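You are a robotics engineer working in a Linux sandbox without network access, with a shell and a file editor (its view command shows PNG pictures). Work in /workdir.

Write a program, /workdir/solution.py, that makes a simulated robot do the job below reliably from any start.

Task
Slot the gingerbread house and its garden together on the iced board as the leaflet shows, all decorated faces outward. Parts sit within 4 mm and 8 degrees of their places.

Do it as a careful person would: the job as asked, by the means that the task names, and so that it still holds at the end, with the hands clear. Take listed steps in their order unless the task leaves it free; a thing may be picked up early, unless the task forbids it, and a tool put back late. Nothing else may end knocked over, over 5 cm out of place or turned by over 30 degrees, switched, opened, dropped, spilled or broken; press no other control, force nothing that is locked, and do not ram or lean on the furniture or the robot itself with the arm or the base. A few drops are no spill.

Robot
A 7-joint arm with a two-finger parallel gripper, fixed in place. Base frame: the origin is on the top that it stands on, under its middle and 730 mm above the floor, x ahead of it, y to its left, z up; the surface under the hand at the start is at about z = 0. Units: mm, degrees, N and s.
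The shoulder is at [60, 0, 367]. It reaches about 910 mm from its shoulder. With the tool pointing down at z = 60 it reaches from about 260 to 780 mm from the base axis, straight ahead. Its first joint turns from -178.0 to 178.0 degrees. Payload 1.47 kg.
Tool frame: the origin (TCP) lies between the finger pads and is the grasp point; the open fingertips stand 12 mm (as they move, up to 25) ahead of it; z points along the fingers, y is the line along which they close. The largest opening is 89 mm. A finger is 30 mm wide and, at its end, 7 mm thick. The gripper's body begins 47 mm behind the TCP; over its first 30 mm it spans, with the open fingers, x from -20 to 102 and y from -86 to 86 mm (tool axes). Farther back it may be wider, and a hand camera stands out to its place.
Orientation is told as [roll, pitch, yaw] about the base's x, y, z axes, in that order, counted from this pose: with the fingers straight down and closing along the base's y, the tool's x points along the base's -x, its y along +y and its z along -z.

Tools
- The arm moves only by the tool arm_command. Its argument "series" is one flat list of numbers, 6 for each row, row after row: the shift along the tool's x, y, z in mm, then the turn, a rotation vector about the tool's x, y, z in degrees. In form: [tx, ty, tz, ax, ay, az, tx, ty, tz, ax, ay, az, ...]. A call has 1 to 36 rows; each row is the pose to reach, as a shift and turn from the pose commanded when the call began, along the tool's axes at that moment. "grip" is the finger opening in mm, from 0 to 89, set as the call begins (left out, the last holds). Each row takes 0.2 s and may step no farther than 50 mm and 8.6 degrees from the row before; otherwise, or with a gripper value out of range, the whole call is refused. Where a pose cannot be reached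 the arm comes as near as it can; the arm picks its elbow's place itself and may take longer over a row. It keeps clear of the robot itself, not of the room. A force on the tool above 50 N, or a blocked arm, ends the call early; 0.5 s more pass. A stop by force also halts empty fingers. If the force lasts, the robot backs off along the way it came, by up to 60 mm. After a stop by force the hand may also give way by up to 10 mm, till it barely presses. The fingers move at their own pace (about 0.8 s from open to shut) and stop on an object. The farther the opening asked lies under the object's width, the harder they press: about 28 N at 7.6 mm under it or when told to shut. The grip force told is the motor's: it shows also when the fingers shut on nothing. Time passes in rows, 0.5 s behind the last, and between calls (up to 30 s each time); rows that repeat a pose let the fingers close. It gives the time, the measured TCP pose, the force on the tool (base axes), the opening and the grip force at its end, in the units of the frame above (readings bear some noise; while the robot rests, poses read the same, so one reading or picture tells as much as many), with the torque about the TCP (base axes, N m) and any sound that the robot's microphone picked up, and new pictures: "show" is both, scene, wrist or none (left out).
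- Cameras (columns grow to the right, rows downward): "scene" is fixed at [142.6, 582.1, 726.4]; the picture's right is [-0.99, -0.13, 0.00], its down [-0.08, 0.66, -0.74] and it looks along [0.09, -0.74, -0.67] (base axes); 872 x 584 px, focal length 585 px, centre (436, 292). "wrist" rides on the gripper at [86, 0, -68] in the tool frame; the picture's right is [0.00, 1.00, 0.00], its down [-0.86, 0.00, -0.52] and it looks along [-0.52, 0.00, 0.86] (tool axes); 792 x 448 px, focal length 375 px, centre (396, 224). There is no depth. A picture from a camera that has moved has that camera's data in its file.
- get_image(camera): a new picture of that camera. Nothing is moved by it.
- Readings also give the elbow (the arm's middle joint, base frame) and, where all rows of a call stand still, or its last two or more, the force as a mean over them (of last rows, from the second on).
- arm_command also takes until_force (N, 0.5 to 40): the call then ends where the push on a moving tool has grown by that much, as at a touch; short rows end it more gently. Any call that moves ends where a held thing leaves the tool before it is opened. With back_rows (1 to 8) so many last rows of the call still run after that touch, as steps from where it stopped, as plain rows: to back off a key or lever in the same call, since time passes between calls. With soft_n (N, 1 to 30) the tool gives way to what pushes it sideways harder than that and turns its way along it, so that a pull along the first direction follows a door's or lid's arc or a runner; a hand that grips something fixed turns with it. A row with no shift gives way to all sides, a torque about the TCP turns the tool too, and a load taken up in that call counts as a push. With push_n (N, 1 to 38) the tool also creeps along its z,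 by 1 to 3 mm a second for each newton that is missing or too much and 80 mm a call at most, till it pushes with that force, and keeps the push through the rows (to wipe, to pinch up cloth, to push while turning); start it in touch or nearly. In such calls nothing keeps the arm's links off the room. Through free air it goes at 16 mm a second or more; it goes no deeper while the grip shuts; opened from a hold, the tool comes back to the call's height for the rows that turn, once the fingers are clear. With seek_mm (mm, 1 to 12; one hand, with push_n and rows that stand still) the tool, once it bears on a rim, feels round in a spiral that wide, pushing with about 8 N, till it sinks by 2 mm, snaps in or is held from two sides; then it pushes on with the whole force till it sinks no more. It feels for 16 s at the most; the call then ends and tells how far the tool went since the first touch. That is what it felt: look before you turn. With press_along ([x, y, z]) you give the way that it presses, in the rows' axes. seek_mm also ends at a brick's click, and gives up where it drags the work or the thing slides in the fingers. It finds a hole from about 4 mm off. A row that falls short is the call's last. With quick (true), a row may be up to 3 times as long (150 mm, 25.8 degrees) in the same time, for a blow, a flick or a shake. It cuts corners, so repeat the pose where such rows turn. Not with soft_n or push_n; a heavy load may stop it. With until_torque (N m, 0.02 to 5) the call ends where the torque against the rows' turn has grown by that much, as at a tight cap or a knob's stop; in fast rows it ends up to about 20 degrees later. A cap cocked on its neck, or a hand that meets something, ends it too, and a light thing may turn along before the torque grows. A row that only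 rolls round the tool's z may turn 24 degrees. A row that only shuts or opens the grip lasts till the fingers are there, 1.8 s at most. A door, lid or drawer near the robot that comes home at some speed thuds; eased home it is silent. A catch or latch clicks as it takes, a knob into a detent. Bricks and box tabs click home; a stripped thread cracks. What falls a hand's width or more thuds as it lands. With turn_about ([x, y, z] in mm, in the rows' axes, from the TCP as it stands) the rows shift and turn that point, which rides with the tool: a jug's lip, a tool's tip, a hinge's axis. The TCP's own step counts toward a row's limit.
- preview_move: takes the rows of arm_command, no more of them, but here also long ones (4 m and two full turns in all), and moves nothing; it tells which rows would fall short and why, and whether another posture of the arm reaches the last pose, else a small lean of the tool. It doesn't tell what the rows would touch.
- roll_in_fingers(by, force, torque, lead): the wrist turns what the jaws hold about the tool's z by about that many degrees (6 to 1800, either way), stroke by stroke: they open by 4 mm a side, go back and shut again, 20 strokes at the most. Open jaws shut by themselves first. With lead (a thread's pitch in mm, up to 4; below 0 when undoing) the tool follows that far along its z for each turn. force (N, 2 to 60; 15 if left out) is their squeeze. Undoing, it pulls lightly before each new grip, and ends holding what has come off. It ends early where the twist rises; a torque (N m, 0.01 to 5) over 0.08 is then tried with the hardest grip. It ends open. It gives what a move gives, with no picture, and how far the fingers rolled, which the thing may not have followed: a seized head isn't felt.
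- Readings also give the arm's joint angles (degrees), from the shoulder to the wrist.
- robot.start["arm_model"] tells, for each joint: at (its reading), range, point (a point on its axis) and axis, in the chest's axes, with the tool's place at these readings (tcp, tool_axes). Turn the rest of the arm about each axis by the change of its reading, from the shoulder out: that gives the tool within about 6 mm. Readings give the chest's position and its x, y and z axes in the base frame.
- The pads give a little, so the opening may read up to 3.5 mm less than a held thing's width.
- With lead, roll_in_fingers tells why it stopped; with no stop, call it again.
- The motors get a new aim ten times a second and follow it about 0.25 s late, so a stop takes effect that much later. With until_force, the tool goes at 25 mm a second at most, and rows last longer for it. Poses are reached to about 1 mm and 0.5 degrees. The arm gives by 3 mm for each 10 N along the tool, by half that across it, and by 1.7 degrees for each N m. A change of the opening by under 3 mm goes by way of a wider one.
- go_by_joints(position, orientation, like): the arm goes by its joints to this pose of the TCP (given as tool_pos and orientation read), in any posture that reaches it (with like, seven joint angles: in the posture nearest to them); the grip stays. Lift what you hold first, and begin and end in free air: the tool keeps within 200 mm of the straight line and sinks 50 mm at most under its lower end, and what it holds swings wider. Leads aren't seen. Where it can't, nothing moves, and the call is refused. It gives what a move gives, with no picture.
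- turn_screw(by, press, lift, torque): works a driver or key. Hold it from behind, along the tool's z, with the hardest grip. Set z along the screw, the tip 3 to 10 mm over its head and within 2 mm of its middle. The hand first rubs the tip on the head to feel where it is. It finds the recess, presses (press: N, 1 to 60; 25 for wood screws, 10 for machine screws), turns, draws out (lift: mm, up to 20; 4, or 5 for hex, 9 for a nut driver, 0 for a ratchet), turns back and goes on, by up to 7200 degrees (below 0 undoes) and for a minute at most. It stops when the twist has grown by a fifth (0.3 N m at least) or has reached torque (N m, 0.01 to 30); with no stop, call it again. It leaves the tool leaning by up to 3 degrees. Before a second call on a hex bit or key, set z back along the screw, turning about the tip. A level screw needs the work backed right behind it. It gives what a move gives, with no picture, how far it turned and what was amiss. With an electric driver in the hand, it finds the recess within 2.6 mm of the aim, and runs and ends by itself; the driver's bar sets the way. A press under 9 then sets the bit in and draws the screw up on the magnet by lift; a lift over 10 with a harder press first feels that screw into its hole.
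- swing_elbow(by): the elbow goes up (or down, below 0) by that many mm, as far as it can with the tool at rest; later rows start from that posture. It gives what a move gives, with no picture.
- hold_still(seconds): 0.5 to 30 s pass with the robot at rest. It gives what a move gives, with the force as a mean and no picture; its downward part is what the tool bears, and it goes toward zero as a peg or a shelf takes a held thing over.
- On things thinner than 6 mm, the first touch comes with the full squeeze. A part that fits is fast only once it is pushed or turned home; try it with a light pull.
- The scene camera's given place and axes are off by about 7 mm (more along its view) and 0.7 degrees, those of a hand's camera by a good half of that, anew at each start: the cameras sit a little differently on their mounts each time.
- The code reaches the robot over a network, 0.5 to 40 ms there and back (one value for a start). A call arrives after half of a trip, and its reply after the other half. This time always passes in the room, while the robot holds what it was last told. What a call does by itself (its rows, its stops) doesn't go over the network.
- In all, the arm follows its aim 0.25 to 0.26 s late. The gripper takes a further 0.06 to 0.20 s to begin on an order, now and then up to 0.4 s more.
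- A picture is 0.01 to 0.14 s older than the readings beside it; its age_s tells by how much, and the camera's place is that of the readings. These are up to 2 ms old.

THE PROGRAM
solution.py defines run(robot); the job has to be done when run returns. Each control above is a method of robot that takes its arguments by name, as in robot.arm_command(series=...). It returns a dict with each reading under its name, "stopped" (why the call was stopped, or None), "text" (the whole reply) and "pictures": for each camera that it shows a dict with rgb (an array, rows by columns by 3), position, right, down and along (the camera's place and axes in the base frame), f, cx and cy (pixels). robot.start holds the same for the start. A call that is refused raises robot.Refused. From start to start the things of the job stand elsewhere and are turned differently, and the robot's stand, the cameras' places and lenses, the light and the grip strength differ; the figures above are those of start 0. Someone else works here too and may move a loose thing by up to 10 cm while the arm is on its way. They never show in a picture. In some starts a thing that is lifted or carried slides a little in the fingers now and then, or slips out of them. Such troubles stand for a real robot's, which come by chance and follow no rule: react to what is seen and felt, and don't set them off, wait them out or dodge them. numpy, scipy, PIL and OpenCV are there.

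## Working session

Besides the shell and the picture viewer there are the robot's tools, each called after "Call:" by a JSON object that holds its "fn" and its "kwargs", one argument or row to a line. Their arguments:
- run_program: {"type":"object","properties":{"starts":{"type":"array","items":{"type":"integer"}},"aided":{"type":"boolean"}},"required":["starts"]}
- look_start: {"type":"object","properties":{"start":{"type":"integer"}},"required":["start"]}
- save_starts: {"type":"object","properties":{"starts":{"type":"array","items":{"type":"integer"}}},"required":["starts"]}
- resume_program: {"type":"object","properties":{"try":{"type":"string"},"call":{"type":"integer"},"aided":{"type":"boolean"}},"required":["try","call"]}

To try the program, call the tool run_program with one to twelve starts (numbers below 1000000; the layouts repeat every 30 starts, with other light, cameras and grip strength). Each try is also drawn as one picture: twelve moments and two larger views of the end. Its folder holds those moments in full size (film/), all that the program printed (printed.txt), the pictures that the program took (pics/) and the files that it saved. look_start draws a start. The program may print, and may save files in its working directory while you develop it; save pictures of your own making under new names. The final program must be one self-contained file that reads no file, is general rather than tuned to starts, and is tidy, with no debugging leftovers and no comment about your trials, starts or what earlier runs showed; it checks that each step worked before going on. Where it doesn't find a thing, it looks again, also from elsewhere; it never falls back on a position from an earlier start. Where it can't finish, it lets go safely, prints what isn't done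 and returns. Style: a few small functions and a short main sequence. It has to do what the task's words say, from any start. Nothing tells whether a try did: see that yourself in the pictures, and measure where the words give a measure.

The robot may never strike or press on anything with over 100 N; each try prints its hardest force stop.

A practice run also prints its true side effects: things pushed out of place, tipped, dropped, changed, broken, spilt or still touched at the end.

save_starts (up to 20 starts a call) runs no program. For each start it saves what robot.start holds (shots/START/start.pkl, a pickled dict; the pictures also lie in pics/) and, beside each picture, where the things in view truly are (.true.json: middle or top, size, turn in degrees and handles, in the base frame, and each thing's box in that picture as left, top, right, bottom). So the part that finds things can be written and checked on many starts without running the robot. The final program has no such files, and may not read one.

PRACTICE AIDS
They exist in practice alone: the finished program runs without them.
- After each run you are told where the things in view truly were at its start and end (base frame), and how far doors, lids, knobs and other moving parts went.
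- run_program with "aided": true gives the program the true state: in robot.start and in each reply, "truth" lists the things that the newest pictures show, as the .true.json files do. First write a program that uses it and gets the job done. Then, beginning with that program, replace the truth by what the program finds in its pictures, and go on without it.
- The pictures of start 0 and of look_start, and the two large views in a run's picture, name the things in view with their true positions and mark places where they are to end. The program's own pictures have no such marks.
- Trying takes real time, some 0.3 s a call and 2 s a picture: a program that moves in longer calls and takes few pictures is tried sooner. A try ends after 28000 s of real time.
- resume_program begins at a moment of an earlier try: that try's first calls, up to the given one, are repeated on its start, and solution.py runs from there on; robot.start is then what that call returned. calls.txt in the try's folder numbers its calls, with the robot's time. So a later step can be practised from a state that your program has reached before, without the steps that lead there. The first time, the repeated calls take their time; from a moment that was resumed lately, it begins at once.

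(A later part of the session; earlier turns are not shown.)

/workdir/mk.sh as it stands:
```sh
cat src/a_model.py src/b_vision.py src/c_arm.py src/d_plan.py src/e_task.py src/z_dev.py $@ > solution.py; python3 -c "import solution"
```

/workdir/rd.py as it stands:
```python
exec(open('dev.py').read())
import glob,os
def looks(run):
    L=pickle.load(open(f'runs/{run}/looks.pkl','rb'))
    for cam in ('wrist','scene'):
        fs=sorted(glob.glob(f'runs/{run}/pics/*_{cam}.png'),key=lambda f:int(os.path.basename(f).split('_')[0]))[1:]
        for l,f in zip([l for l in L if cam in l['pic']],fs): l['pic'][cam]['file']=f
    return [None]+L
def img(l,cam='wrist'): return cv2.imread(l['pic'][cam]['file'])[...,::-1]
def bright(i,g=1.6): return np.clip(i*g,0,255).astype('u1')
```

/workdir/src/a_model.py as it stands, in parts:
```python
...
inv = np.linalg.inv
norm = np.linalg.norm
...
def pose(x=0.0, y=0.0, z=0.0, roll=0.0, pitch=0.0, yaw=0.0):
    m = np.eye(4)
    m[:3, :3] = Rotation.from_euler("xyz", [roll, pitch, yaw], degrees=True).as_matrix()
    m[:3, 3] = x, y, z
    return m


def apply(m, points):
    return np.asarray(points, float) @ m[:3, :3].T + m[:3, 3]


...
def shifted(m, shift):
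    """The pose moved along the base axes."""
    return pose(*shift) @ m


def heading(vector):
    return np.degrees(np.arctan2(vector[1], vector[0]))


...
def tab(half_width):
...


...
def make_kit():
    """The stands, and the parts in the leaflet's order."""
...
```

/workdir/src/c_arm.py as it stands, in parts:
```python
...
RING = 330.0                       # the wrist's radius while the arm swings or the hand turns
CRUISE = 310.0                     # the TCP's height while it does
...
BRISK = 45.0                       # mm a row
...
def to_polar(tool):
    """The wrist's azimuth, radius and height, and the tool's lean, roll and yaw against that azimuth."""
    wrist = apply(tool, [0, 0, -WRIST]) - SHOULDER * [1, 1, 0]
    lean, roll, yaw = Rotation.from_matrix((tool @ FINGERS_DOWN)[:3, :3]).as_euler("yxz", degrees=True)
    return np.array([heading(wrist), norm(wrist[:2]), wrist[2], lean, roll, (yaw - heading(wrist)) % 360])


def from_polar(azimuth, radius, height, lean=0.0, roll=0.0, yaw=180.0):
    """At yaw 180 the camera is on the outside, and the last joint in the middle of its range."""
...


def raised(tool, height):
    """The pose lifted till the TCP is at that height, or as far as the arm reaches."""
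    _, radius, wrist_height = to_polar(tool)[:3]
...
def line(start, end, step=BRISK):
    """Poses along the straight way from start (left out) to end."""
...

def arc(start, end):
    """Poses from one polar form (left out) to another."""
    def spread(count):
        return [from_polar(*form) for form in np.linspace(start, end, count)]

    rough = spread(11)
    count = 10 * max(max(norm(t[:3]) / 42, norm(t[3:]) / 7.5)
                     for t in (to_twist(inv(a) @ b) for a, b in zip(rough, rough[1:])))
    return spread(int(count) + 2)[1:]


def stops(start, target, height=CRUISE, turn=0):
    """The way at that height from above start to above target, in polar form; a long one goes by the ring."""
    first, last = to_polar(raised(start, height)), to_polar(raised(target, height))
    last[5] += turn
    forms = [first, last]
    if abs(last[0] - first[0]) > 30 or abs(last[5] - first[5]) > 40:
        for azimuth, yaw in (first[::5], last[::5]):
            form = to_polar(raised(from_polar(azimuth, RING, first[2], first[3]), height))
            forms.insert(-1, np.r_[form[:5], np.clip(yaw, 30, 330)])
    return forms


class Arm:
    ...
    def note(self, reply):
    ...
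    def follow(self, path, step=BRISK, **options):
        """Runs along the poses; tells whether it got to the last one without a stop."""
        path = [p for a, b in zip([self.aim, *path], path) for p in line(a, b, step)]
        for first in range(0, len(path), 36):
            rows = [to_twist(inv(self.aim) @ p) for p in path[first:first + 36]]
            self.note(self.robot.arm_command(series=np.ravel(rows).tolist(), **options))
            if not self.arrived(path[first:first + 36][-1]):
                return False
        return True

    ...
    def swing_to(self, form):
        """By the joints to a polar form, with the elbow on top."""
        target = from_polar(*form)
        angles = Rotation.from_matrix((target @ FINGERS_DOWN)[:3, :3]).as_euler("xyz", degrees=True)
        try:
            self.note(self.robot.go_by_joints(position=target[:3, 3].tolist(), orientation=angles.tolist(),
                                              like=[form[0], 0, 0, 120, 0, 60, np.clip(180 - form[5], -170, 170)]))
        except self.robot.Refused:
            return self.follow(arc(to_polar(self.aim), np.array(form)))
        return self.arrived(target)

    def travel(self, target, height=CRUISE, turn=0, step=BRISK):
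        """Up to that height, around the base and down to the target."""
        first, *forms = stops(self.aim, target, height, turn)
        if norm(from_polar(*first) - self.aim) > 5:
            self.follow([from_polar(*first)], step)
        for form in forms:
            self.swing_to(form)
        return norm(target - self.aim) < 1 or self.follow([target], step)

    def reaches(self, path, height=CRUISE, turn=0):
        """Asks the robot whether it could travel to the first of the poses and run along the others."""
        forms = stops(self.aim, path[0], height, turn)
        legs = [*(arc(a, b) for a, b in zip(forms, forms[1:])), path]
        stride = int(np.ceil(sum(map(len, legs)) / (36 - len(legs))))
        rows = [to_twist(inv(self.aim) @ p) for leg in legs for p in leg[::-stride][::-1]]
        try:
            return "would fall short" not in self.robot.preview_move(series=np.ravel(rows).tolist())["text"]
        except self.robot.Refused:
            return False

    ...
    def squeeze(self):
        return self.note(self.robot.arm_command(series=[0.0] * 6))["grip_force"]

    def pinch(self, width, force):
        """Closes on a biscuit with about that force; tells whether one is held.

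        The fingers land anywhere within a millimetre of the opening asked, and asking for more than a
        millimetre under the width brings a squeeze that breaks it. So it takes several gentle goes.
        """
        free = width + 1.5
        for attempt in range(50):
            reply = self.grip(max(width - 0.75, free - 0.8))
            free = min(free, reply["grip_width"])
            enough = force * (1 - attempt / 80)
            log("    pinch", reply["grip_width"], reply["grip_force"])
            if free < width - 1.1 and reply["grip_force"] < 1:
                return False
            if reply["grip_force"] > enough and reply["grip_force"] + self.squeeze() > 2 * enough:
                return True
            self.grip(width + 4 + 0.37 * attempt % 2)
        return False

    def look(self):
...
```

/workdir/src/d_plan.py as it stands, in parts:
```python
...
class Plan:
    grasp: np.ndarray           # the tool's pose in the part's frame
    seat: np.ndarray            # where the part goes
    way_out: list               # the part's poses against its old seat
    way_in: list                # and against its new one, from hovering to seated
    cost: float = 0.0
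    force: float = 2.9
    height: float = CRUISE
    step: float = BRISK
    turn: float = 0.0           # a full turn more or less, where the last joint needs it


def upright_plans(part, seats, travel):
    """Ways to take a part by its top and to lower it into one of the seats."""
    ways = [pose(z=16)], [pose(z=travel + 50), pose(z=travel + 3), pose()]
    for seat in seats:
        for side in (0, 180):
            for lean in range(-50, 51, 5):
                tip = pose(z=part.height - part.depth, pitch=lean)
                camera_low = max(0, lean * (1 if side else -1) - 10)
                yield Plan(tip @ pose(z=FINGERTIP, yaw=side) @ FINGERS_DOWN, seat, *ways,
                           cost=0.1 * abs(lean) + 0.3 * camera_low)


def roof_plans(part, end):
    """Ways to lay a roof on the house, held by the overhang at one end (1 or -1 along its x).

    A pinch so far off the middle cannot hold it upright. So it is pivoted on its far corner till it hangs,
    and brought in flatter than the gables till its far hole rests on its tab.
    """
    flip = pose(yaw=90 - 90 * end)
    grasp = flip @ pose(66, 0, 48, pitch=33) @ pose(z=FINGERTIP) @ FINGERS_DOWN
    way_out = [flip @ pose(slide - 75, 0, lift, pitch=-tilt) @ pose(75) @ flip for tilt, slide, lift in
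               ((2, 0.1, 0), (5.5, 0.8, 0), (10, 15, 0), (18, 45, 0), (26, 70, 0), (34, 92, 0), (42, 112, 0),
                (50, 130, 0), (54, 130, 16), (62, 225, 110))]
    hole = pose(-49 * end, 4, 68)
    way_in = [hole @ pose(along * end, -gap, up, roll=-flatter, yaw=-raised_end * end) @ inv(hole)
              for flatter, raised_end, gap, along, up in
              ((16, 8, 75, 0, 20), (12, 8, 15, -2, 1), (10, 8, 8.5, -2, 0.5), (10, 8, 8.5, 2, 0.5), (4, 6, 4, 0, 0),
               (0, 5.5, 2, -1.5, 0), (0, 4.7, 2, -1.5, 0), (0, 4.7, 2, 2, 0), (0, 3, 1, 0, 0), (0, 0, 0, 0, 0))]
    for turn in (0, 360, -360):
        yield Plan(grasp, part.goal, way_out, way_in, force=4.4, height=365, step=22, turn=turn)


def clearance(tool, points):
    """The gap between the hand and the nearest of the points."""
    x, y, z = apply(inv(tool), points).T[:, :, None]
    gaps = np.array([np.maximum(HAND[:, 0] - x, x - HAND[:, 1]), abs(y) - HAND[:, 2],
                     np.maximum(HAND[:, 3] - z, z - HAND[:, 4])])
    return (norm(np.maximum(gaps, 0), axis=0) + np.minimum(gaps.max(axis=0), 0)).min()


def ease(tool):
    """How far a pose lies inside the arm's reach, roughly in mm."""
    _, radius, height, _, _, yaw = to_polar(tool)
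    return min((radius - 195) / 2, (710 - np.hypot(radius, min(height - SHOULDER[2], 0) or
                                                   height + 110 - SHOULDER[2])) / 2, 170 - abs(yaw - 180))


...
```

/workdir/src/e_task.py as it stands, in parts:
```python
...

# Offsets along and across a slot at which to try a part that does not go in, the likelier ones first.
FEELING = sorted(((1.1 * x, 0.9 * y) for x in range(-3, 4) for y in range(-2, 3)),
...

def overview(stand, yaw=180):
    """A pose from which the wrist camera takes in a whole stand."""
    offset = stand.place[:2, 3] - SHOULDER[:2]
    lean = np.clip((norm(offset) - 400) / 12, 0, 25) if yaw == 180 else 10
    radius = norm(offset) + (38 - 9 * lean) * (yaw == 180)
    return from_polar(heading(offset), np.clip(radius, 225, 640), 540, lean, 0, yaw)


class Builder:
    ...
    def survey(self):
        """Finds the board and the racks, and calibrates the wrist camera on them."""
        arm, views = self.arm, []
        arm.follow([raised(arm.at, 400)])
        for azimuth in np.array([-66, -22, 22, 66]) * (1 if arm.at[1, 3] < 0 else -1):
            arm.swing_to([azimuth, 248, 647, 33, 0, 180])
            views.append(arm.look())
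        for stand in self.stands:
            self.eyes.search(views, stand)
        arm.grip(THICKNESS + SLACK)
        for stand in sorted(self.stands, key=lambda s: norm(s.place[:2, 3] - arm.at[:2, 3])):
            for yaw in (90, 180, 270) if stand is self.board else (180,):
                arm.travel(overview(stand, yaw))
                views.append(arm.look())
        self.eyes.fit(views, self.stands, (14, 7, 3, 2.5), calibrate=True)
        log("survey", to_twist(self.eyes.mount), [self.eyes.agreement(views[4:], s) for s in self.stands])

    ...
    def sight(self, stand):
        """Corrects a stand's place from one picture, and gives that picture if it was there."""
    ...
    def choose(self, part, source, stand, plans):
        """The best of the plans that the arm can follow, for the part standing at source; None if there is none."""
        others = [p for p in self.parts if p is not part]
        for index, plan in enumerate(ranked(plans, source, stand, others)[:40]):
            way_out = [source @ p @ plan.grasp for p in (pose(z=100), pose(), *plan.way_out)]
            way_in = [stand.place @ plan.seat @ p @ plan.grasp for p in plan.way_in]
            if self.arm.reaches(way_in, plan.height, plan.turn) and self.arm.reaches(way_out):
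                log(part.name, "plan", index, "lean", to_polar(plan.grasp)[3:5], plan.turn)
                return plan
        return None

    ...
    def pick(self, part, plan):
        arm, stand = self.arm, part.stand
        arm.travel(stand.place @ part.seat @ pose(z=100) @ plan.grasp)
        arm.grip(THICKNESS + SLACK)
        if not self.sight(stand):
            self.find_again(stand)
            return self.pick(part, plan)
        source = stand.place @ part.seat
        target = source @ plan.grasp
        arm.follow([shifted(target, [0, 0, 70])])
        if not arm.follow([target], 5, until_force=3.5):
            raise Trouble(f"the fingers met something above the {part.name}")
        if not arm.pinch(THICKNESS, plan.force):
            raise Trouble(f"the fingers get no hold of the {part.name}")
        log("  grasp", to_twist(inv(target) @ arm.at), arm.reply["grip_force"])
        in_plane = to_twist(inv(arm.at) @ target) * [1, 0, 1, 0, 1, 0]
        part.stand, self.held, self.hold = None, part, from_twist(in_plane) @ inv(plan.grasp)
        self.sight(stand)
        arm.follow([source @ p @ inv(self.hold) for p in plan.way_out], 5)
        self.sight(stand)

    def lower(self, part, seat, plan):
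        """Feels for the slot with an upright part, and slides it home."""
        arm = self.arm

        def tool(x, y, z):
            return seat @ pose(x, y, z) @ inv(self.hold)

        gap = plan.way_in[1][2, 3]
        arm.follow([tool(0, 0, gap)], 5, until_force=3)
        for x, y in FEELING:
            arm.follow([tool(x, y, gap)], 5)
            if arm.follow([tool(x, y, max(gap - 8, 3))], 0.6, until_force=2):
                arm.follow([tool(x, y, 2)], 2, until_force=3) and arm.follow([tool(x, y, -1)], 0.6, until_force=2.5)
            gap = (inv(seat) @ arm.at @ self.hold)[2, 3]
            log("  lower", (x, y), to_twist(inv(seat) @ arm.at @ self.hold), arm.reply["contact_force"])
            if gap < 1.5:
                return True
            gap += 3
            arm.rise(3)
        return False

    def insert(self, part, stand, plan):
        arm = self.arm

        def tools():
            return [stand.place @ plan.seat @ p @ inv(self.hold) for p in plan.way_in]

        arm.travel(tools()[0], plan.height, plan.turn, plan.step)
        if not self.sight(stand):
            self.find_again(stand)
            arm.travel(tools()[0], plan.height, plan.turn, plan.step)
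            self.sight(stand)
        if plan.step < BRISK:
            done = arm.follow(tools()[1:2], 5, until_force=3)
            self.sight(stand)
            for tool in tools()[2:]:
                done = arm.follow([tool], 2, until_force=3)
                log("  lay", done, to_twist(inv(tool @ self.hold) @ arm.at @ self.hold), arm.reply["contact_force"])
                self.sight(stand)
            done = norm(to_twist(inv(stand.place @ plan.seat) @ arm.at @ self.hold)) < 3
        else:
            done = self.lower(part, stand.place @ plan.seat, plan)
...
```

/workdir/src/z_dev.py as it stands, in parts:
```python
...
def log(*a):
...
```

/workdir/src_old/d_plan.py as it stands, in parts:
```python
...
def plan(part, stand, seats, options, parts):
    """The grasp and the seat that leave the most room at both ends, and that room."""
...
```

```bash
cd /workdir && python3 - <<'EOF'
s=open('src/c_arm.py').read()
s=s.replace('''    return np.array([heading(wrist), norm(wrist[:2]), wrist[2], lean, roll, (yaw - heading(wrist)) % 360])''','''    yaw = (yaw - heading(wrist) + roll / 2) % 360 - roll / 2    # it wraps round where the last joint ends
    return np.array([heading(wrist), norm(wrist[:2]), wrist[2], lean, roll, yaw])''')
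s=s.replace("def stops(start, target, height=CRUISE, turn=0):","def stops(start, target, height):").replace("    last[5] += turn\n","")
s=s.replace('''np.clip(yaw, 30, 330)])
    return forms''','''np.clip(yaw, 30, 330)])
    if abs(last[4]) > 45 > abs(first[4]):    # rolling before leaning is easier on a hanging roof
        forms.insert(-1, np.r_[last[:3], first[3], last[4:]])
    return forms''')
s=s.replace("height=CRUISE, turn=0, step=BRISK","height=CRUISE, step=BRISK").replace("stops(self.aim, target, height, turn)","stops(self.aim, target, height)")
s=s.replace("def reaches(self, path, height=CRUISE, turn=0)","def reaches(self, path, height=CRUISE)").replace("path[0], height, turn)","path[0], height)")
s=s.replace('''        target = from_polar(*form)
        angles''','''        target, last_joint = from_polar(*form), np.clip(180 - form[5] - form[4] / 2, -170, 170)
        angles''').replace("np.clip(180 - form[5], -170, 170)]))","last_joint]))")
s=s.replace('''def arc(start, end):''','''def spaced(path, step):
    """The poses after the first, with as many between them as that step needs."""
    return [p for a, b in zip(path, path[1:]) for p in line(a, b, step)]


def arc(start, end):''').replace("path = [p for a, b in zip([self.aim, *path], path) for p in line(a, b, step)]","path = spaced([self.aim, *path], step)")
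s=s.replace('''        return self.note(self.robot.arm_command(series=[0.0] * 6))["grip_force"]''','''        """The grip force, as the mean of two readings."""
        return (self.reply["grip_force"] + self.note(self.robot.arm_command(series=[0.0] * 6))["grip_force"]) / 2''')
s=s.replace("for attempt in range(50):","for attempt in range(90):").replace("attempt / 80","attempt / 300")
s=s.replace('''reply["grip_force"] + self.squeeze() > 2 * enough''','''self.squeeze() > enough''')
open('src/c_arm.py','w').write(s)

s=open('src/d_plan.py').read()
s=s.replace("    turn: float = 0.0           # a full turn more or less, where the last joint needs it\n","")
a=s.index("    hole = pose(-49"); b=s.index("def clearance")
s=s[:a]+'''    hole = pose(-49 * end, 4, 69)
    way_in = [hole @ pose(0, -gap, up, roll=-flatter, yaw=-raised_end * end) @ inv(hole)
              for flatter, raised_end, gap, up in
              ((16, 8, 75, 20), (14, 8, 17, 1.5), (11, 8, 9, 1), (7, 8, 4, 0.3), (0, 7.5, 2.5, 0), (0, 0, -0.7, 0))]
    yield Plan(grasp, part.goal, way_out, way_in, force=4.2, height=365, step=22)


'''+s[b:]
s=s.replace("pose(z=travel + 3), pose()]","pose(z=travel + 3), pose(z=-1)]")
s=s.replace("_, radius, height, _, _, yaw = to_polar(tool)","_, radius, height, _, roll, yaw = to_polar(tool)").replace("170 - abs(yaw - 180)","170 - abs(yaw + roll / 2 - 180)")
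open('src/d_plan.py','w').write(s)

s=open('src/e_task.py').read()
a=s.index("# Offsets along"); b=s.index("def overview")
s=s[:a]+'''def spiral(count):
    """Offsets along and across a slot at which to try a part that has caught so many times."""
    return 0.55 * np.sqrt(count % 25) * np.array([1.2 * np.cos(2.4 * count), 0.85 * np.sin(2.4 * count)])


'''+s[b:]
s=s.replace(", plan.height, plan.turn, plan.step)",", plan.height, plan.step)").replace("plan.height, plan.turn)","plan.height)").replace("[3:5], plan.turn)","[3:5])")
a=s.index("    def lower(self"); b=s.index("    def insert(self")
s=s[:a]+'''    def feel_in(self, tools, across):
        """Slides the held part home along these poses of the tool.

        The pinch is too light to force a chamfer, so where the part catches, it backs off and tries again
        a little to one side, along the two axes given.
        """
        arm, tools = self.arm, tools[:1] + spaced(tools, 0.7)
        first = deepest = caught = 0
        centre = offset = np.zeros(3)
        for _ in range(75):
            path = [shifted(tool, offset) for tool in tools]
            arm.follow([path[first]], 5, until_force=3)
            arm.follow(path[first + 1:], until_force=2)
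            reached = np.argmin([norm(tool[:3, 3] - arm.at[:3, 3]) for tool in path])
            log("  feel", offset @ across, reached, len(path))
            if reached >= len(path) - 5:
                return True
            if reached > deepest + 5:
                deepest, centre, caught = reached, offset, 0
            first, caught = max(reached - 5, 0), caught + 1
            arm.follow([path[first]])
            offset = centre + across @ spiral(caught)
        return False

    def hook(self, seat, plan):
        """Gets a roof's far hole over its tab. A roof that rests on top of the tab prises at the fingers."""
        arm, hold = self.arm, self.hold
        for droop, along in sorted(((d, a) for d in np.arange(-2, 13, 2) for a in (0, 2, -2)),
                                   key=lambda t: abs(t[0] - 0.5) + 2.5 * abs(t[1])):
            self.hold = pose(z=15) @ pose(pitch=droop) @ pose(z=-15) @ hold
            tools = [seat @ pose(along) @ p @ inv(self.hold) for p in plan.way_in[1:4]]
            arm.follow(tools[:1], 5, until_force=3)
            free = arm.squeeze()
            caught = arm.follow(tools[1:], 1.2, until_force=3) and arm.squeeze() < free + 1.4
            log("  hook", droop, along, caught, free, arm.reply["grip_force"])
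            self.look(); log("  H", self.held, arm.at @ self.hold)
            if caught:
                return True
            arm.follow(tools[1::-1], 3)
        return False

'''+s[b:]
a=s.index("        if plan.step < BRISK:\n            done"); b=s.index("        self.sight(stand)\n        if not done")
s=s[:a]+'''        seat = stand.place @ plan.seat
        if plan.step < BRISK:
            done = self.hook(seat, plan) and self.feel_in(tools()[-2:], seat[:3, [2, 0]])
        else:
            done = self.feel_in(tools()[-2:], seat[:3, :2])
'''+s[b:]
s=s.replace('''        arm.follow([raised(arm.at, 400)])
''','''        arm.travel(from_polar(to_polar(arm.at)[0], RING, 647), 400)
''')
open('src/e_task.py','w').write(s)
EOF
sh mk.sh; cat > t20.py <<'EOF'
exec(open('rd.py').read()); exec(open('src/d_plan.py').read())
stands,parts=make_kit(); p=next(roof_plans(parts[5],1)); hold=inv(p.grasp)
h2=pose(z=15) @ pose(pitch=5) @ pose(z=-15) @ hold
print(apply(inv(hold)@h2,[0,0,50]))
EOF
python3 t20.py
```

```text
[-0.28476299  0.         56.25126656]
```

```bash
cd /workdir; ls; cat mk.sh; wc -l src/*.py; cat src/e_task.py
```

```text
dev.py
g1.py
g2.py
g3.py
g4.py
g5.py
head0.py
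head1.py
kin.py
lay.py
lay2.py
lg.sh
lib0.py
mk.sh
pics
rd.py
res.py
runs
sheet.py
shots
solution.py
src
src_old
start0
t1.py
t10.py
t11.py
t12.py
t13.py
t14.py
t15.py
t16.py
t17.py
t18.py
t19.py
t2.py
t20.py
t3.py
t4.py
t5.py
t6.py
t7.py
t8.py
t9.py
v
v1.py
cat src/a_model.py src/b_vision.py src/c_arm.py src/d_plan.py src/e_task.py src/z_dev.py $@ > solution.py; python3 -c "import solution"
  164 src/a_model.py
  217 src/b_vision.py
  170 src/c_arm.py
   32 src/collect.py
   79 src/d_plan.py
  218 src/e_task.py
   50 src/x_cap.py
   13 src/x_drag.py
   23 src/x_grip.py
   11 src/x_photo.py
   20 src/x_prec.py
   23 src/x_prev.py
    1 src/x_resume.py
   15 src/x_soft.py
   77 src/z_dev.py
 1113 total


# ---------------------------------------------------------------- the job

def spiral(count):
    """Offsets along and across a slot at which to try a part that has caught so many times."""
    return 0.55 * np.sqrt(count % 25) * np.array([1.2 * np.cos(2.4 * count), 0.85 * np.sin(2.4 * count)])


def overview(stand, yaw=180):
    """A pose from which the wrist camera takes in a whole stand."""
    offset = stand.place[:2, 3] - SHOULDER[:2]
    lean = np.clip((norm(offset) - 400) / 12, 0, 25) if yaw == 180 else 10
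    radius = norm(offset) + (38 - 9 * lean) * (yaw == 180)
    return from_polar(heading(offset), np.clip(radius, 225, 640), 540, lean, 0, yaw)


class Builder:
    def __init__(self, robot):
        self.arm = Arm(robot)
        self.stands, self.parts = make_kit()
        self.board = self.stands[0]
        self.eyes = Eyes(self.stands, self.parts)
        self.held, self.hold = None, None    # the part in the fingers and its pose in the tool frame

    def survey(self):
        """Finds the board and the racks, and calibrates the wrist camera on them."""
        arm, views = self.arm, []
        arm.travel(from_polar(to_polar(arm.at)[0], RING, 647), 400)
        for azimuth in np.array([-66, -22, 22, 66]) * (1 if arm.at[1, 3] < 0 else -1):
            arm.swing_to([azimuth, 248, 647, 33, 0, 180])
            views.append(arm.look())
        for stand in self.stands:
            self.eyes.search(views, stand)
        arm.grip(THICKNESS + SLACK)
        for stand in sorted(self.stands, key=lambda s: norm(s.place[:2, 3] - arm.at[:2, 3])):
            for yaw in (90, 180, 270) if stand is self.board else (180,):
                arm.travel(overview(stand, yaw))
                views.append(arm.look())
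        self.eyes.fit(views, self.stands, (14, 7, 3, 2.5), calibrate=True)
        log("survey", to_twist(self.eyes.mount), [self.eyes.agreement(views[4:], s) for s in self.stands])

    def look(self):
        """A picture in which a held part does not count as scenery."""
        view = self.arm.look()
        if self.held:
            view.hidden.append((self.held.solid, self.arm.at @ self.hold, -np.inf))
        return view

    def sight(self, stand):
        """Corrects a stand's place from one picture, and gives that picture if it was there."""
        view, before = self.look(), stand.place
        self.eyes.fit([view], [stand], (6, 3, 2.5))
        share = self.eyes.agreement([view], stand)
        log("  sight", stand.name, share, to_twist(inv(before) @ stand.place)[[0, 1, 5]])
        if self.held:
            log("  held", self.held, self.arm.at @ self.hold, self.eyes.fit_held(view, self.held, self.arm.at, self.hold))
        if share < 0.55:
            stand.place = before
            return None
        return view

    def find_again(self, stand):
        views = []
        for yaw in (180, 90, 270):
            self.arm.travel(overview(stand, yaw))
            views.append(self.look())
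            before = stand.place
            self.eyes.search(views, stand)
            self.eyes.fit(views, [stand], (3, 2.5))
            log("  find again", stand.name, self.eyes.agreement(views, stand), to_twist(inv(before) @ stand.place)[[0, 1, 5]])
            if self.eyes.agreement(views, stand) > 0.65:
                return
            stand.place = before
        raise Trouble(f"the {stand.name} is not to be found")

    def choose(self, part, source, stand, plans):
        """The best of the plans that the arm can follow, for the part standing at source; None if there is none."""
        others = [p for p in self.parts if p is not part]
        for index, plan in enumerate(ranked(plans, source, stand, others)[:40]):
            way_out = [source @ p @ plan.grasp for p in (pose(z=100), pose(), *plan.way_out)]
            way_in = [stand.place @ plan.seat @ p @ plan.grasp for p in plan.way_in]
            if self.arm.reaches(way_in, plan.height) and self.arm.reaches(way_out):
                log(part.name, "plan", index, "lean", to_polar(plan.grasp)[3:5])
                return plan
        return None

    def stage(self, part):
        """Waits between the part and the board, in a posture from which both are easy to reach."""
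        azimuth = np.mean([heading(stand.place[:2, 3] - SHOULDER[:2]) for stand in (part.stand, self.board)])
        self.arm.travel(from_polar(azimuth, RING, CRUISE + WRIST))

    def pick(self, part, plan):
        arm, stand = self.arm, part.stand
        arm.travel(stand.place @ part.seat @ pose(z=100) @ plan.grasp)
        arm.grip(THICKNESS + SLACK)
        if not self.sight(stand):
            self.find_again(stand)
            return self.pick(part, plan)
        source = stand.place @ part.seat
        target = source @ plan.grasp
        arm.follow([shifted(target, [0, 0, 70])])
        if not arm.follow([target], 5, until_force=3.5):
            raise Trouble(f"the fingers met something above the {part.name}")
        if not arm.pinch(THICKNESS, plan.force):
            raise Trouble(f"the fingers get no hold of the {part.name}")
        log("  grasp", to_twist(inv(target) @ arm.at), arm.reply["grip_force"])
        in_plane = to_twist(inv(arm.at) @ target) * [1, 0, 1, 0, 1, 0]
        part.stand, self.held, self.hold = None, part, from_twist(in_plane) @ inv(plan.grasp)
        self.sight(stand)
        arm.follow([source @ p @ inv(self.hold) for p in plan.way_out], 5)
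        self.sight(stand)

    def feel_in(self, tools, across):
        """Slides the held part home along these poses of the tool.

        The pinch is too light to force a chamfer, so where the part catches, it backs off and tries again
        a little to one side, along the two axes given.
        """
        arm, tools = self.arm, tools[:1] + spaced(tools, 0.7)
        first = deepest = caught = 0
        centre = offset = np.zeros(3)
        for _ in range(75):
            path = [shifted(tool, offset) for tool in tools]
            arm.follow([path[first]], 5, until_force=3)
            arm.follow(path[first + 1:], until_force=2)
            reached = np.argmin([norm(tool[:3, 3] - arm.at[:3, 3]) for tool in path])
            log("  feel", offset @ across, reached, len(path))
            if reached >= len(path) - 5:
                return True
            if reached > deepest + 5:
                deepest, centre, caught = reached, offset, 0
            first, caught = max(reached - 5, 0), caught + 1
            arm.follow([path[first]])
            offset = centre + across @ spiral(caught)
        return False

    def hook(self, seat, plan):
        """Gets a roof's far hole over its tab. A roof that rests on top of the tab prises at the fingers."""
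        arm, hold = self.arm, self.hold
        for droop, along in sorted(((d, a) for d in np.arange(-2, 13, 2) for a in (0, 2, -2)),
                                   key=lambda t: abs(t[0] - 0.5) + 2.5 * abs(t[1])):
            self.hold = pose(z=15) @ pose(pitch=droop) @ pose(z=-15) @ hold
            tools = [seat @ pose(along) @ p @ inv(self.hold) for p in plan.way_in[1:4]]
            arm.follow(tools[:1], 5, until_force=3)
            free = arm.squeeze()
            caught = arm.follow(tools[1:], 1.2, until_force=3) and arm.squeeze() < free + 1.4
            log("  hook", droop, along, caught, free, arm.reply["grip_force"])
            self.look(); log("  H", self.held, arm.at @ self.hold)
            if caught:
                return True
            arm.follow(tools[1::-1], 3)
        return False

    def insert(self, part, stand, plan):
        arm = self.arm

        def tools():
            return [stand.place @ plan.seat @ p @ inv(self.hold) for p in plan.way_in]

        arm.travel(tools()[0], plan.height, plan.step)
        if not self.sight(stand):
            self.find_again(stand)
            arm.travel(tools()[0], plan.height, plan.step)
            self.sight(stand)
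        seat = stand.place @ plan.seat
        if plan.step < BRISK:
            done = self.hook(seat, plan) and self.feel_in(tools()[-2:], seat[:3, [2, 0]])
        else:
            done = self.feel_in(tools()[-2:], seat[:3, :2])
        self.sight(stand)
        if not done:
            raise Trouble(f"the {part.name} does not go in")
        arm.grip(THICKNESS + SLACK - 2)
        part.stand, part.seat, self.held = stand, plan.seat, None
        if plan.step < BRISK:
            arm.follow([arm.aim @ pose(z=-60)], 5, until_force=4)
        arm.rise(40, 10)
        arm.rise(60)
        view = self.sight(stand)
        if view:
            log("  placed", part, stand.place @ plan.seat, self.eyes.agreement([view], stand, [(part.solid, stand.place @ plan.seat, stand.top)]))

    def transfer(self, part, stand, plan):
        self.pick(part, plan)
        self.insert(part, stand, plan)

    def plan_for(self, part, source):
        if part.outline is ROOF:
            plans = roof_plans(part, 1 if (inv(part.stand.place) @ source)[0, 0] > 0 else -1)
        else:
            plans = upright_plans(part, [part.goal] + [part.goal @ HALF_TURN] * part.two_faced, part.travel)
        return self.choose(part, source, self.board, plans)

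    def fit_in(self, part):
        self.stage(part)
        rack = part.stand
        plan = self.plan_for(part, rack.place @ part.seat)
        if not plan and part.outline is ROOF:
            for seat in (pose(0, y, 6, yaw=yaw) for y in (19.5, part.seat[1, 3]) for yaw in (180, 0)):
                plan = self.plan_for(part, rack.place @ seat)
                detour = plan and self.choose(part, rack.place @ part.seat, rack, upright_plans(part, [seat], 12))
                if detour:
                    self.transfer(part, rack, detour)
                    break
        if not plan:
            raise Trouble(f"the arm does not reach the {part.name} and its place")
        self.transfer(part, self.board, plan)


def run(robot):
    builder = Builder(robot)
    try:
        builder.survey()
        for part in builder.parts:
            builder.fit_in(part)
    except Trouble as trouble:
        print("Not finished:", trouble)
```

```bash
cd /workdir; cat src/a_model.py src/c_arm.py
```

```text
"""Slots the gingerbread house and its garden together on the iced board.

Lengths are in mm and angles in degrees. A pose is a 4 x 4 matrix.
"""
from dataclasses import dataclass

import cv2
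import numpy as np
from scipy.optimize import least_squares
from scipy.spatial.transform import Rotation

inv = np.linalg.inv
norm = np.linalg.norm


# ---------------------------------------------------------------- geometry

def pose(x=0.0, y=0.0, z=0.0, roll=0.0, pitch=0.0, yaw=0.0):
    m = np.eye(4)
    m[:3, :3] = Rotation.from_euler("xyz", [roll, pitch, yaw], degrees=True).as_matrix()
    m[:3, 3] = x, y, z
    return m


def apply(m, points):
    return np.asarray(points, float) @ m[:3, :3].T + m[:3, 3]


def to_twist(m):
    """Shift and rotation vector of a pose."""
    return np.r_[m[:3, 3], Rotation.from_matrix(m[:3, :3]).as_rotvec(degrees=True)]


def from_twist(twist):
    m = np.eye(4)
    m[:3, :3] = Rotation.from_rotvec(twist[3:], degrees=True).as_matrix()
    m[:3, 3] = twist[:3]
    return m


def shifted(m, shift):
    """The pose moved along the base axes."""
    return pose(*shift) @ m


def heading(vector):
    return np.degrees(np.arctan2(vector[1], vector[0]))


# ---------------------------------------------------------------- the kit

GREY, WOOD, BISCUIT, UNKNOWN = range(4)
THICKNESS = 8.0


def mirrored(*half):
    return np.array(list(half) + [(-x, z) for x, z in reversed(half)], float)


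def tab(half_width):
    return (half_width - 1.5, 0), (half_width, 1.5), (half_width, 11)


def notches(depth):
    return (39, 0), (40.5, 1.5), (40.5, depth), (49.5, depth), (49.5, 1.5), (51, 0)


# A biscuit's frame: x across it, z up from its lowest point, the decorated face toward -y.
WALL = mirrored(*tab(30), (65, 11), (65, 71), (51, 71), (49.5, 69.5), (49.5, 41), (40.5, 41),
                (40.5, 69.5), (39, 71))
GABLE = mirrored(*notches(30), (65, 0), (65, 55), (43, 77), (50, 84.5), (50, 88), (38.5, 99.5),
                 (35, 99.5), (28, 92), (6, 114), (4.5, 112.5), (4.5, 102))
RIDGE = mirrored(*notches(12), (75, 0), (75, 60), (6, 60), (4.5, 58.5), (4.5, 52))
ROOF = mirrored((75, 0), (75, 100))
CHIMNEY = mirrored((4.5, 24), (4.5, 12.5), (17, 0), (18, 0), (18, 51), (21, 51), (21, 60))
FORKED = mirrored(*tab(15), (28, 11), (28, 15), (16, 39.5), (22.5, 39.5), (22.5, 41), (12, 64),
                  (17, 64), (17, 66), (11.5, 78), (9, 79), (6, 79), (4.5, 77.5), (4.5, 45.5))
POINTED = mirrored((4.5, 36), (4.5, 1.5), (6, 0), (28, 0), (28, 4), (16, 28.5), (22.5, 28.5),
                   (22.5, 30), (12, 53), (16.5, 53), (16.5, 55), (2, 90))
FENCE = mirrored(*tab(20), (30, 11), (30, 37), (23, 46), (15.3, 37), (7.6, 46), (0.1, 37))
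MAN = mirrored(*tab(12), (15, 12), (16.5, 17), (15, 23), (12, 27), (12, 31), (10, 31), (10, 42),
               (20, 44), (25, 47), (25.5, 51), (23, 55), (17, 56.5), (7, 56), (10, 59),
               (11.5, 65), (10, 71), (6, 75), (2, 76))
SNOWMAN = mirrored(*tab(12), (14, 11), (18, 17), (20, 24), (18, 33), (14, 39), (9, 43), (12, 48),
                   (13, 54), (11, 60), (10, 62), (14.5, 62), (14.5, 66), (9.5, 66), (9.5, 78))


class Solid:
    """An outline in the x-z plane, thickened along y, with points sampled along its edges."""

    def __init__(self, kind, outline, thickness=THICKNESS, place=np.eye(4)):
        self.kind = kind
        faces = [np.insert(outline, 1, side * thickness / 2, axis=1) for side in (-1, 1)]
        self.faces = apply(place, faces)
        starts = np.vstack([*self.faces, self.faces[0]])
        spans = np.vstack([*np.roll(self.faces, -1, axis=1), self.faces[1]]) - starts
        counts = (norm(spans, axis=1) / 2.5).astype(int)
        shares = np.concatenate([(np.arange(n) + 0.5) / n for n in counts if n])
        spans = np.repeat(spans, counts, axis=0)
        self.points = np.repeat(starts, counts, axis=0) + spans * shares[:, None]
        self.tangents = spans / norm(spans, axis=1, keepdims=True)


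def slab(half_x, half_y, bottom, top, radius):
    """A flat grey block with rounded corners."""
    turns = np.radians([quarter + a for quarter in (0, 90, 180, 270) for a in (0, 30, 60, 90)])
    centres = np.repeat([(1, 1), (-1, 1), (-1, -1), (1, -1)], 4, axis=0) * [half_x - radius, half_y - radius]
    outline = centres + radius * np.c_[np.cos(turns), np.sin(turns)]
    return Solid(GREY, outline, top - bottom, pose(z=(top + bottom) / 2, roll=90))


@dataclass(eq=False)
class Stand:
    """The board or a rack. Slots are (x, y, yaw, length) in its frame."""
    name: str
    slabs: list
    top: float
    slots: tuple = ()
    place: np.ndarray = None


@dataclass(eq=False)
class Part:
    name: str
    outline: np.ndarray
    stand: Stand        # what it stands on, None while it is held
    seat: np.ndarray    # its pose on that stand
    goal: np.ndarray    # its pose on the board
    depth: float        # how far the fingertips reach down over it
    travel: float       # how far it slides from the first touch to its place
    two_faced: bool = False

    def __post_init__(self):
        self.solid = Solid(BISCUIT, self.outline)
        self.height = self.outline[:, 1].max()


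def make_kit():
    """The stands, and the parts in the leaflet's order."""
    slots = [(side * x, y, yaw, length) for side in (-1, 1) for x, y, yaw, length in
             ((45, 30, 90, 61), (122, 30, 0, 31), (115, -82.4, 0, 41), (42, -82.4, 0, 25))]
    board = Stand("board", [slab(165, 117.5, 0, 3.2, 3), slab(157.6, 110.2, 3, 17.7, 10)], 19, slots)
    large = Stand("large rack", [slab(87.3, 112.3, 0, 17.9, 6)], 18)
    small = Stand("small rack", [slab(124.2, 89.9, 0, 17.9, 6)], 18)
    roof = pose(80, 0, 64.7, roll=-45, yaw=90)
    parts = [
        Part("left wall", WALL, large, pose(0, -97.5, 7), pose(-45, 30, 8, yaw=-90), 18, 11),
        Part("right wall", WALL, large, pose(0, -58.5, 7), pose(45, 30, 8, yaw=90), 18, 11),
        Part("window gable", GABLE, large, pose(0, 97.5, 6), pose(0, 75, 19, yaw=180), 32, 60),
        Part("door gable", GABLE, large, pose(0, 58.5, 6), pose(0, -15, 19), 32, 60),
        Part("ridge", RIDGE, small, pose(0, 72, 6), pose(0, 30, 107, yaw=90), 20, 24, True),
        Part("right roof", ROOF, large, pose(0, 19.5, 6), pose(y=30) @ roof, 20, 13),
        Part("left roof", ROOF, large, pose(0, -19.5, 6), pose(y=30, yaw=180) @ roof, 20, 13),
        Part("chimney", CHIMNEY, small, pose(85, -72, 6), pose(0, 30, 135), 16, 32, True),
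        Part("left forked tree", FORKED, small, pose(85, 24, 7), pose(-122, 30, 8), 25, 11, True),
        Part("right forked tree", FORKED, small, pose(85, -24, 7), pose(122, 30, 8), 25, 11, True),
        Part("left pointed tree", POINTED, small, pose(-85, 24, 6), pose(-122, 30, 19, yaw=90), 20, 68, True),
        Part("right pointed tree", POINTED, small, pose(0, 24, 6), pose(122, 30, 19, yaw=90), 20, 68, True),
        Part("left fence", FENCE, small, pose(-85, -72, 7), pose(-115, -82.4, 8), 16, 11, True),
        Part("right fence", FENCE, small, pose(0, -72, 7), pose(115, -82.4, 8), 16, 11, True),
        Part("gingerbread man", MAN, small, pose(-85, -24, 6), pose(-42, -82.4, 8), 22, 11),
        Part("snowman", SNOWMAN, small, pose(0, -24, 6), pose(42, -82.4, 8), 22, 11),
    ]
    return [board, large, small], parts


# ---------------------------------------------------------------- the arm

SHOULDER = np.array([60.0, 0.0, 367.0])
FINGERS_DOWN = pose(pitch=180)
WRIST, FINGERTIP = 247.0, 25.0     # behind and ahead of the TCP
RING = 330.0                       # the wrist's radius while the arm swings or the hand turns
CRUISE = 310.0                     # the TCP's height while it does
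SLACK = 7.0                        # by how much the open fingers are wider than a part
BRISK = 45.0                       # mm a row


class Trouble(Exception):
    """A step did not work."""


def tool_pose(reply):
    return pose(*reply["tool_pos"], *reply["orientation"]) @ FINGERS_DOWN


def to_polar(tool):
    """The wrist's azimuth, radius and height, and the tool's lean, roll and yaw against that azimuth."""
    wrist = apply(tool, [0, 0, -WRIST]) - SHOULDER * [1, 1, 0]
    lean, roll, yaw = Rotation.from_matrix((tool @ FINGERS_DOWN)[:3, :3]).as_euler("yxz", degrees=True)
    yaw = (yaw - heading(wrist) + roll / 2) % 360 - roll / 2    # it wraps round where the last joint ends
    return np.array([heading(wrist), norm(wrist[:2]), wrist[2], lean, roll, yaw])


def from_polar(azimuth, radius, height, lean=0.0, roll=0.0, yaw=180.0):
    """At yaw 180 the camera is on the outside, and the last joint in the middle of its range."""
    return (pose(*SHOULDER[:2], yaw=azimuth) @ pose(radius, 0, height, roll=roll, yaw=yaw)
            @ pose(pitch=lean) @ FINGERS_DOWN @ pose(z=WRIST))


def raised(tool, height):
    """The pose lifted till the TCP is at that height, or as far as the arm reaches."""
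    _, radius, wrist_height = to_polar(tool)[:3]
    ceiling = SHOULDER[2] + np.sqrt(max(630 ** 2 - (radius - 76) ** 2, 0))
    return shifted(tool, [0, 0, max(0, min(height - tool[2, 3], ceiling - wrist_height))])


def line(start, end, step=BRISK):
    """Poses along the straight way from start (left out) to end."""
    twist = to_twist(inv(start) @ end)
    count = int(max(1, np.ceil(norm(twist[:3]) / step), np.ceil(norm(twist[3:]) / 8)))
    return [start @ from_twist(twist * (i + 1) / count) for i in range(count)]


def spaced(path, step):
    """The poses after the first, with as many between them as that step needs."""
    return [p for a, b in zip(path, path[1:]) for p in line(a, b, step)]


def arc(start, end):
    """Poses from one polar form (left out) to another."""
    def spread(count):
        return [from_polar(*form) for form in np.linspace(start, end, count)]

    rough = spread(11)
    count = 10 * max(max(norm(t[:3]) / 42, norm(t[3:]) / 7.5)
                     for t in (to_twist(inv(a) @ b) for a, b in zip(rough, rough[1:])))
    return spread(int(count) + 2)[1:]


def stops(start, target, height):
    """The way at that height from above start to above target, in polar form; a long one goes by the ring."""
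    first, last = to_polar(raised(start, height)), to_polar(raised(target, height))
    forms = [first, last]
    if abs(last[0] - first[0]) > 30 or abs(last[5] - first[5]) > 40:
        for azimuth, yaw in (first[::5], last[::5]):
            form = to_polar(raised(from_polar(azimuth, RING, first[2], first[3]), height))
            forms.insert(-1, np.r_[form[:5], np.clip(yaw, 30, 330)])
    if abs(last[4]) > 45 > abs(first[4]):    # rolling before leaning is easier on a hanging roof
        forms.insert(-1, np.r_[last[:3], first[3], last[4:]])
    return forms


class Arm:
    """Keeps the pose that the arm is at, and the one it was told: each move misses by a little, and anew."""

    def __init__(self, robot):
        self.robot = robot
        self.note(robot.start)
        self.aim = self.at

    def note(self, reply):
        self.reply, self.at = reply, tool_pose(reply)
        return reply

    def arrived(self, target):
        error = to_twist(inv(target) @ self.at)
        there = not self.reply["stopped"] and norm(error) < 4
        self.aim = target @ from_twist(0.2 * error) if there else self.at
        return there

    def follow(self, path, step=BRISK, **options):
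        """Runs along the poses; tells whether it got to the last one without a stop."""
        path = spaced([self.aim, *path], step)
        for first in range(0, len(path), 36):
            rows = [to_twist(inv(self.aim) @ p) for p in path[first:first + 36]]
            self.note(self.robot.arm_command(series=np.ravel(rows).tolist(), **options))
            if not self.arrived(path[first:first + 36][-1]):
                return False
        return True

    def rise(self, height, step=BRISK):
        return self.follow([shifted(self.aim, [0, 0, height])], step)

    def swing_to(self, form):
        """By the joints to a polar form, with the elbow on top."""
        target, last_joint = from_polar(*form), np.clip(180 - form[5] - form[4] / 2, -170, 170)
        angles = Rotation.from_matrix((target @ FINGERS_DOWN)[:3, :3]).as_euler("xyz", degrees=True)
        try:
            self.note(self.robot.go_by_joints(position=target[:3, 3].tolist(), orientation=angles.tolist(),
                                              like=[form[0], 0, 0, 120, 0, 60, last_joint]))
        except self.robot.Refused:
            return self.follow(arc(to_polar(self.aim), np.array(form)))
        return self.arrived(target)

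    def travel(self, target, height=CRUISE, step=BRISK):
        """Up to that height, around the base and down to the target."""
        first, *forms = stops(self.aim, target, height)
        if norm(from_polar(*first) - self.aim) > 5:
            self.follow([from_polar(*first)], step)
        for form in forms:
            self.swing_to(form)
        return norm(target - self.aim) < 1 or self.follow([target], step)

    def reaches(self, path, height=CRUISE):
        """Asks the robot whether it could travel to the first of the poses and run along the others."""
        forms = stops(self.aim, path[0], height)
        legs = [*(arc(a, b) for a, b in zip(forms, forms[1:])), path]
        stride = int(np.ceil(sum(map(len, legs)) / (36 - len(legs))))
        rows = [to_twist(inv(self.aim) @ p) for leg in legs for p in leg[::-stride][::-1]]
        try:
            return "would fall short" not in self.robot.preview_move(series=np.ravel(rows).tolist())["text"]
        except self.robot.Refused:
            return False

    def grip(self, opening):
        return self.note(self.robot.arm_command(series=[0.0] * 6, grip=opening))

    def squeeze(self):
        """The grip force, as the mean of two readings."""
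        return (self.reply["grip_force"] + self.note(self.robot.arm_command(series=[0.0] * 6))["grip_force"]) / 2

    def pinch(self, width, force):
        """Closes on a biscuit with about that force; tells whether one is held.

        The fingers land anywhere within a millimetre of the opening asked, and asking for more than a
        millimetre under the width brings a squeeze that breaks it. So it takes several gentle goes.
        """
        free = width + 1.5
        for attempt in range(90):
            reply = self.grip(max(width - 0.75, free - 0.8))
            free = min(free, reply["grip_width"])
            enough = force * (1 - attempt / 300)
            log("    pinch", reply["grip_width"], reply["grip_force"])
            if free < width - 1.1 and reply["grip_force"] < 1:
                return False
            if reply["grip_force"] > enough and self.squeeze() > enough:
                return True
            self.grip(width + 4 + 0.37 * attempt % 2)
        return False

    def look(self):
        self.note(self.robot.arm_command(series=[0.0] * 6, show="wrist"))
        fingers = [(finger(side, self.reply["grip_width"]), self.at, -np.inf) for side in (-1, 1)]
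        return View(self.reply["pictures"]["wrist"], fingers)
```

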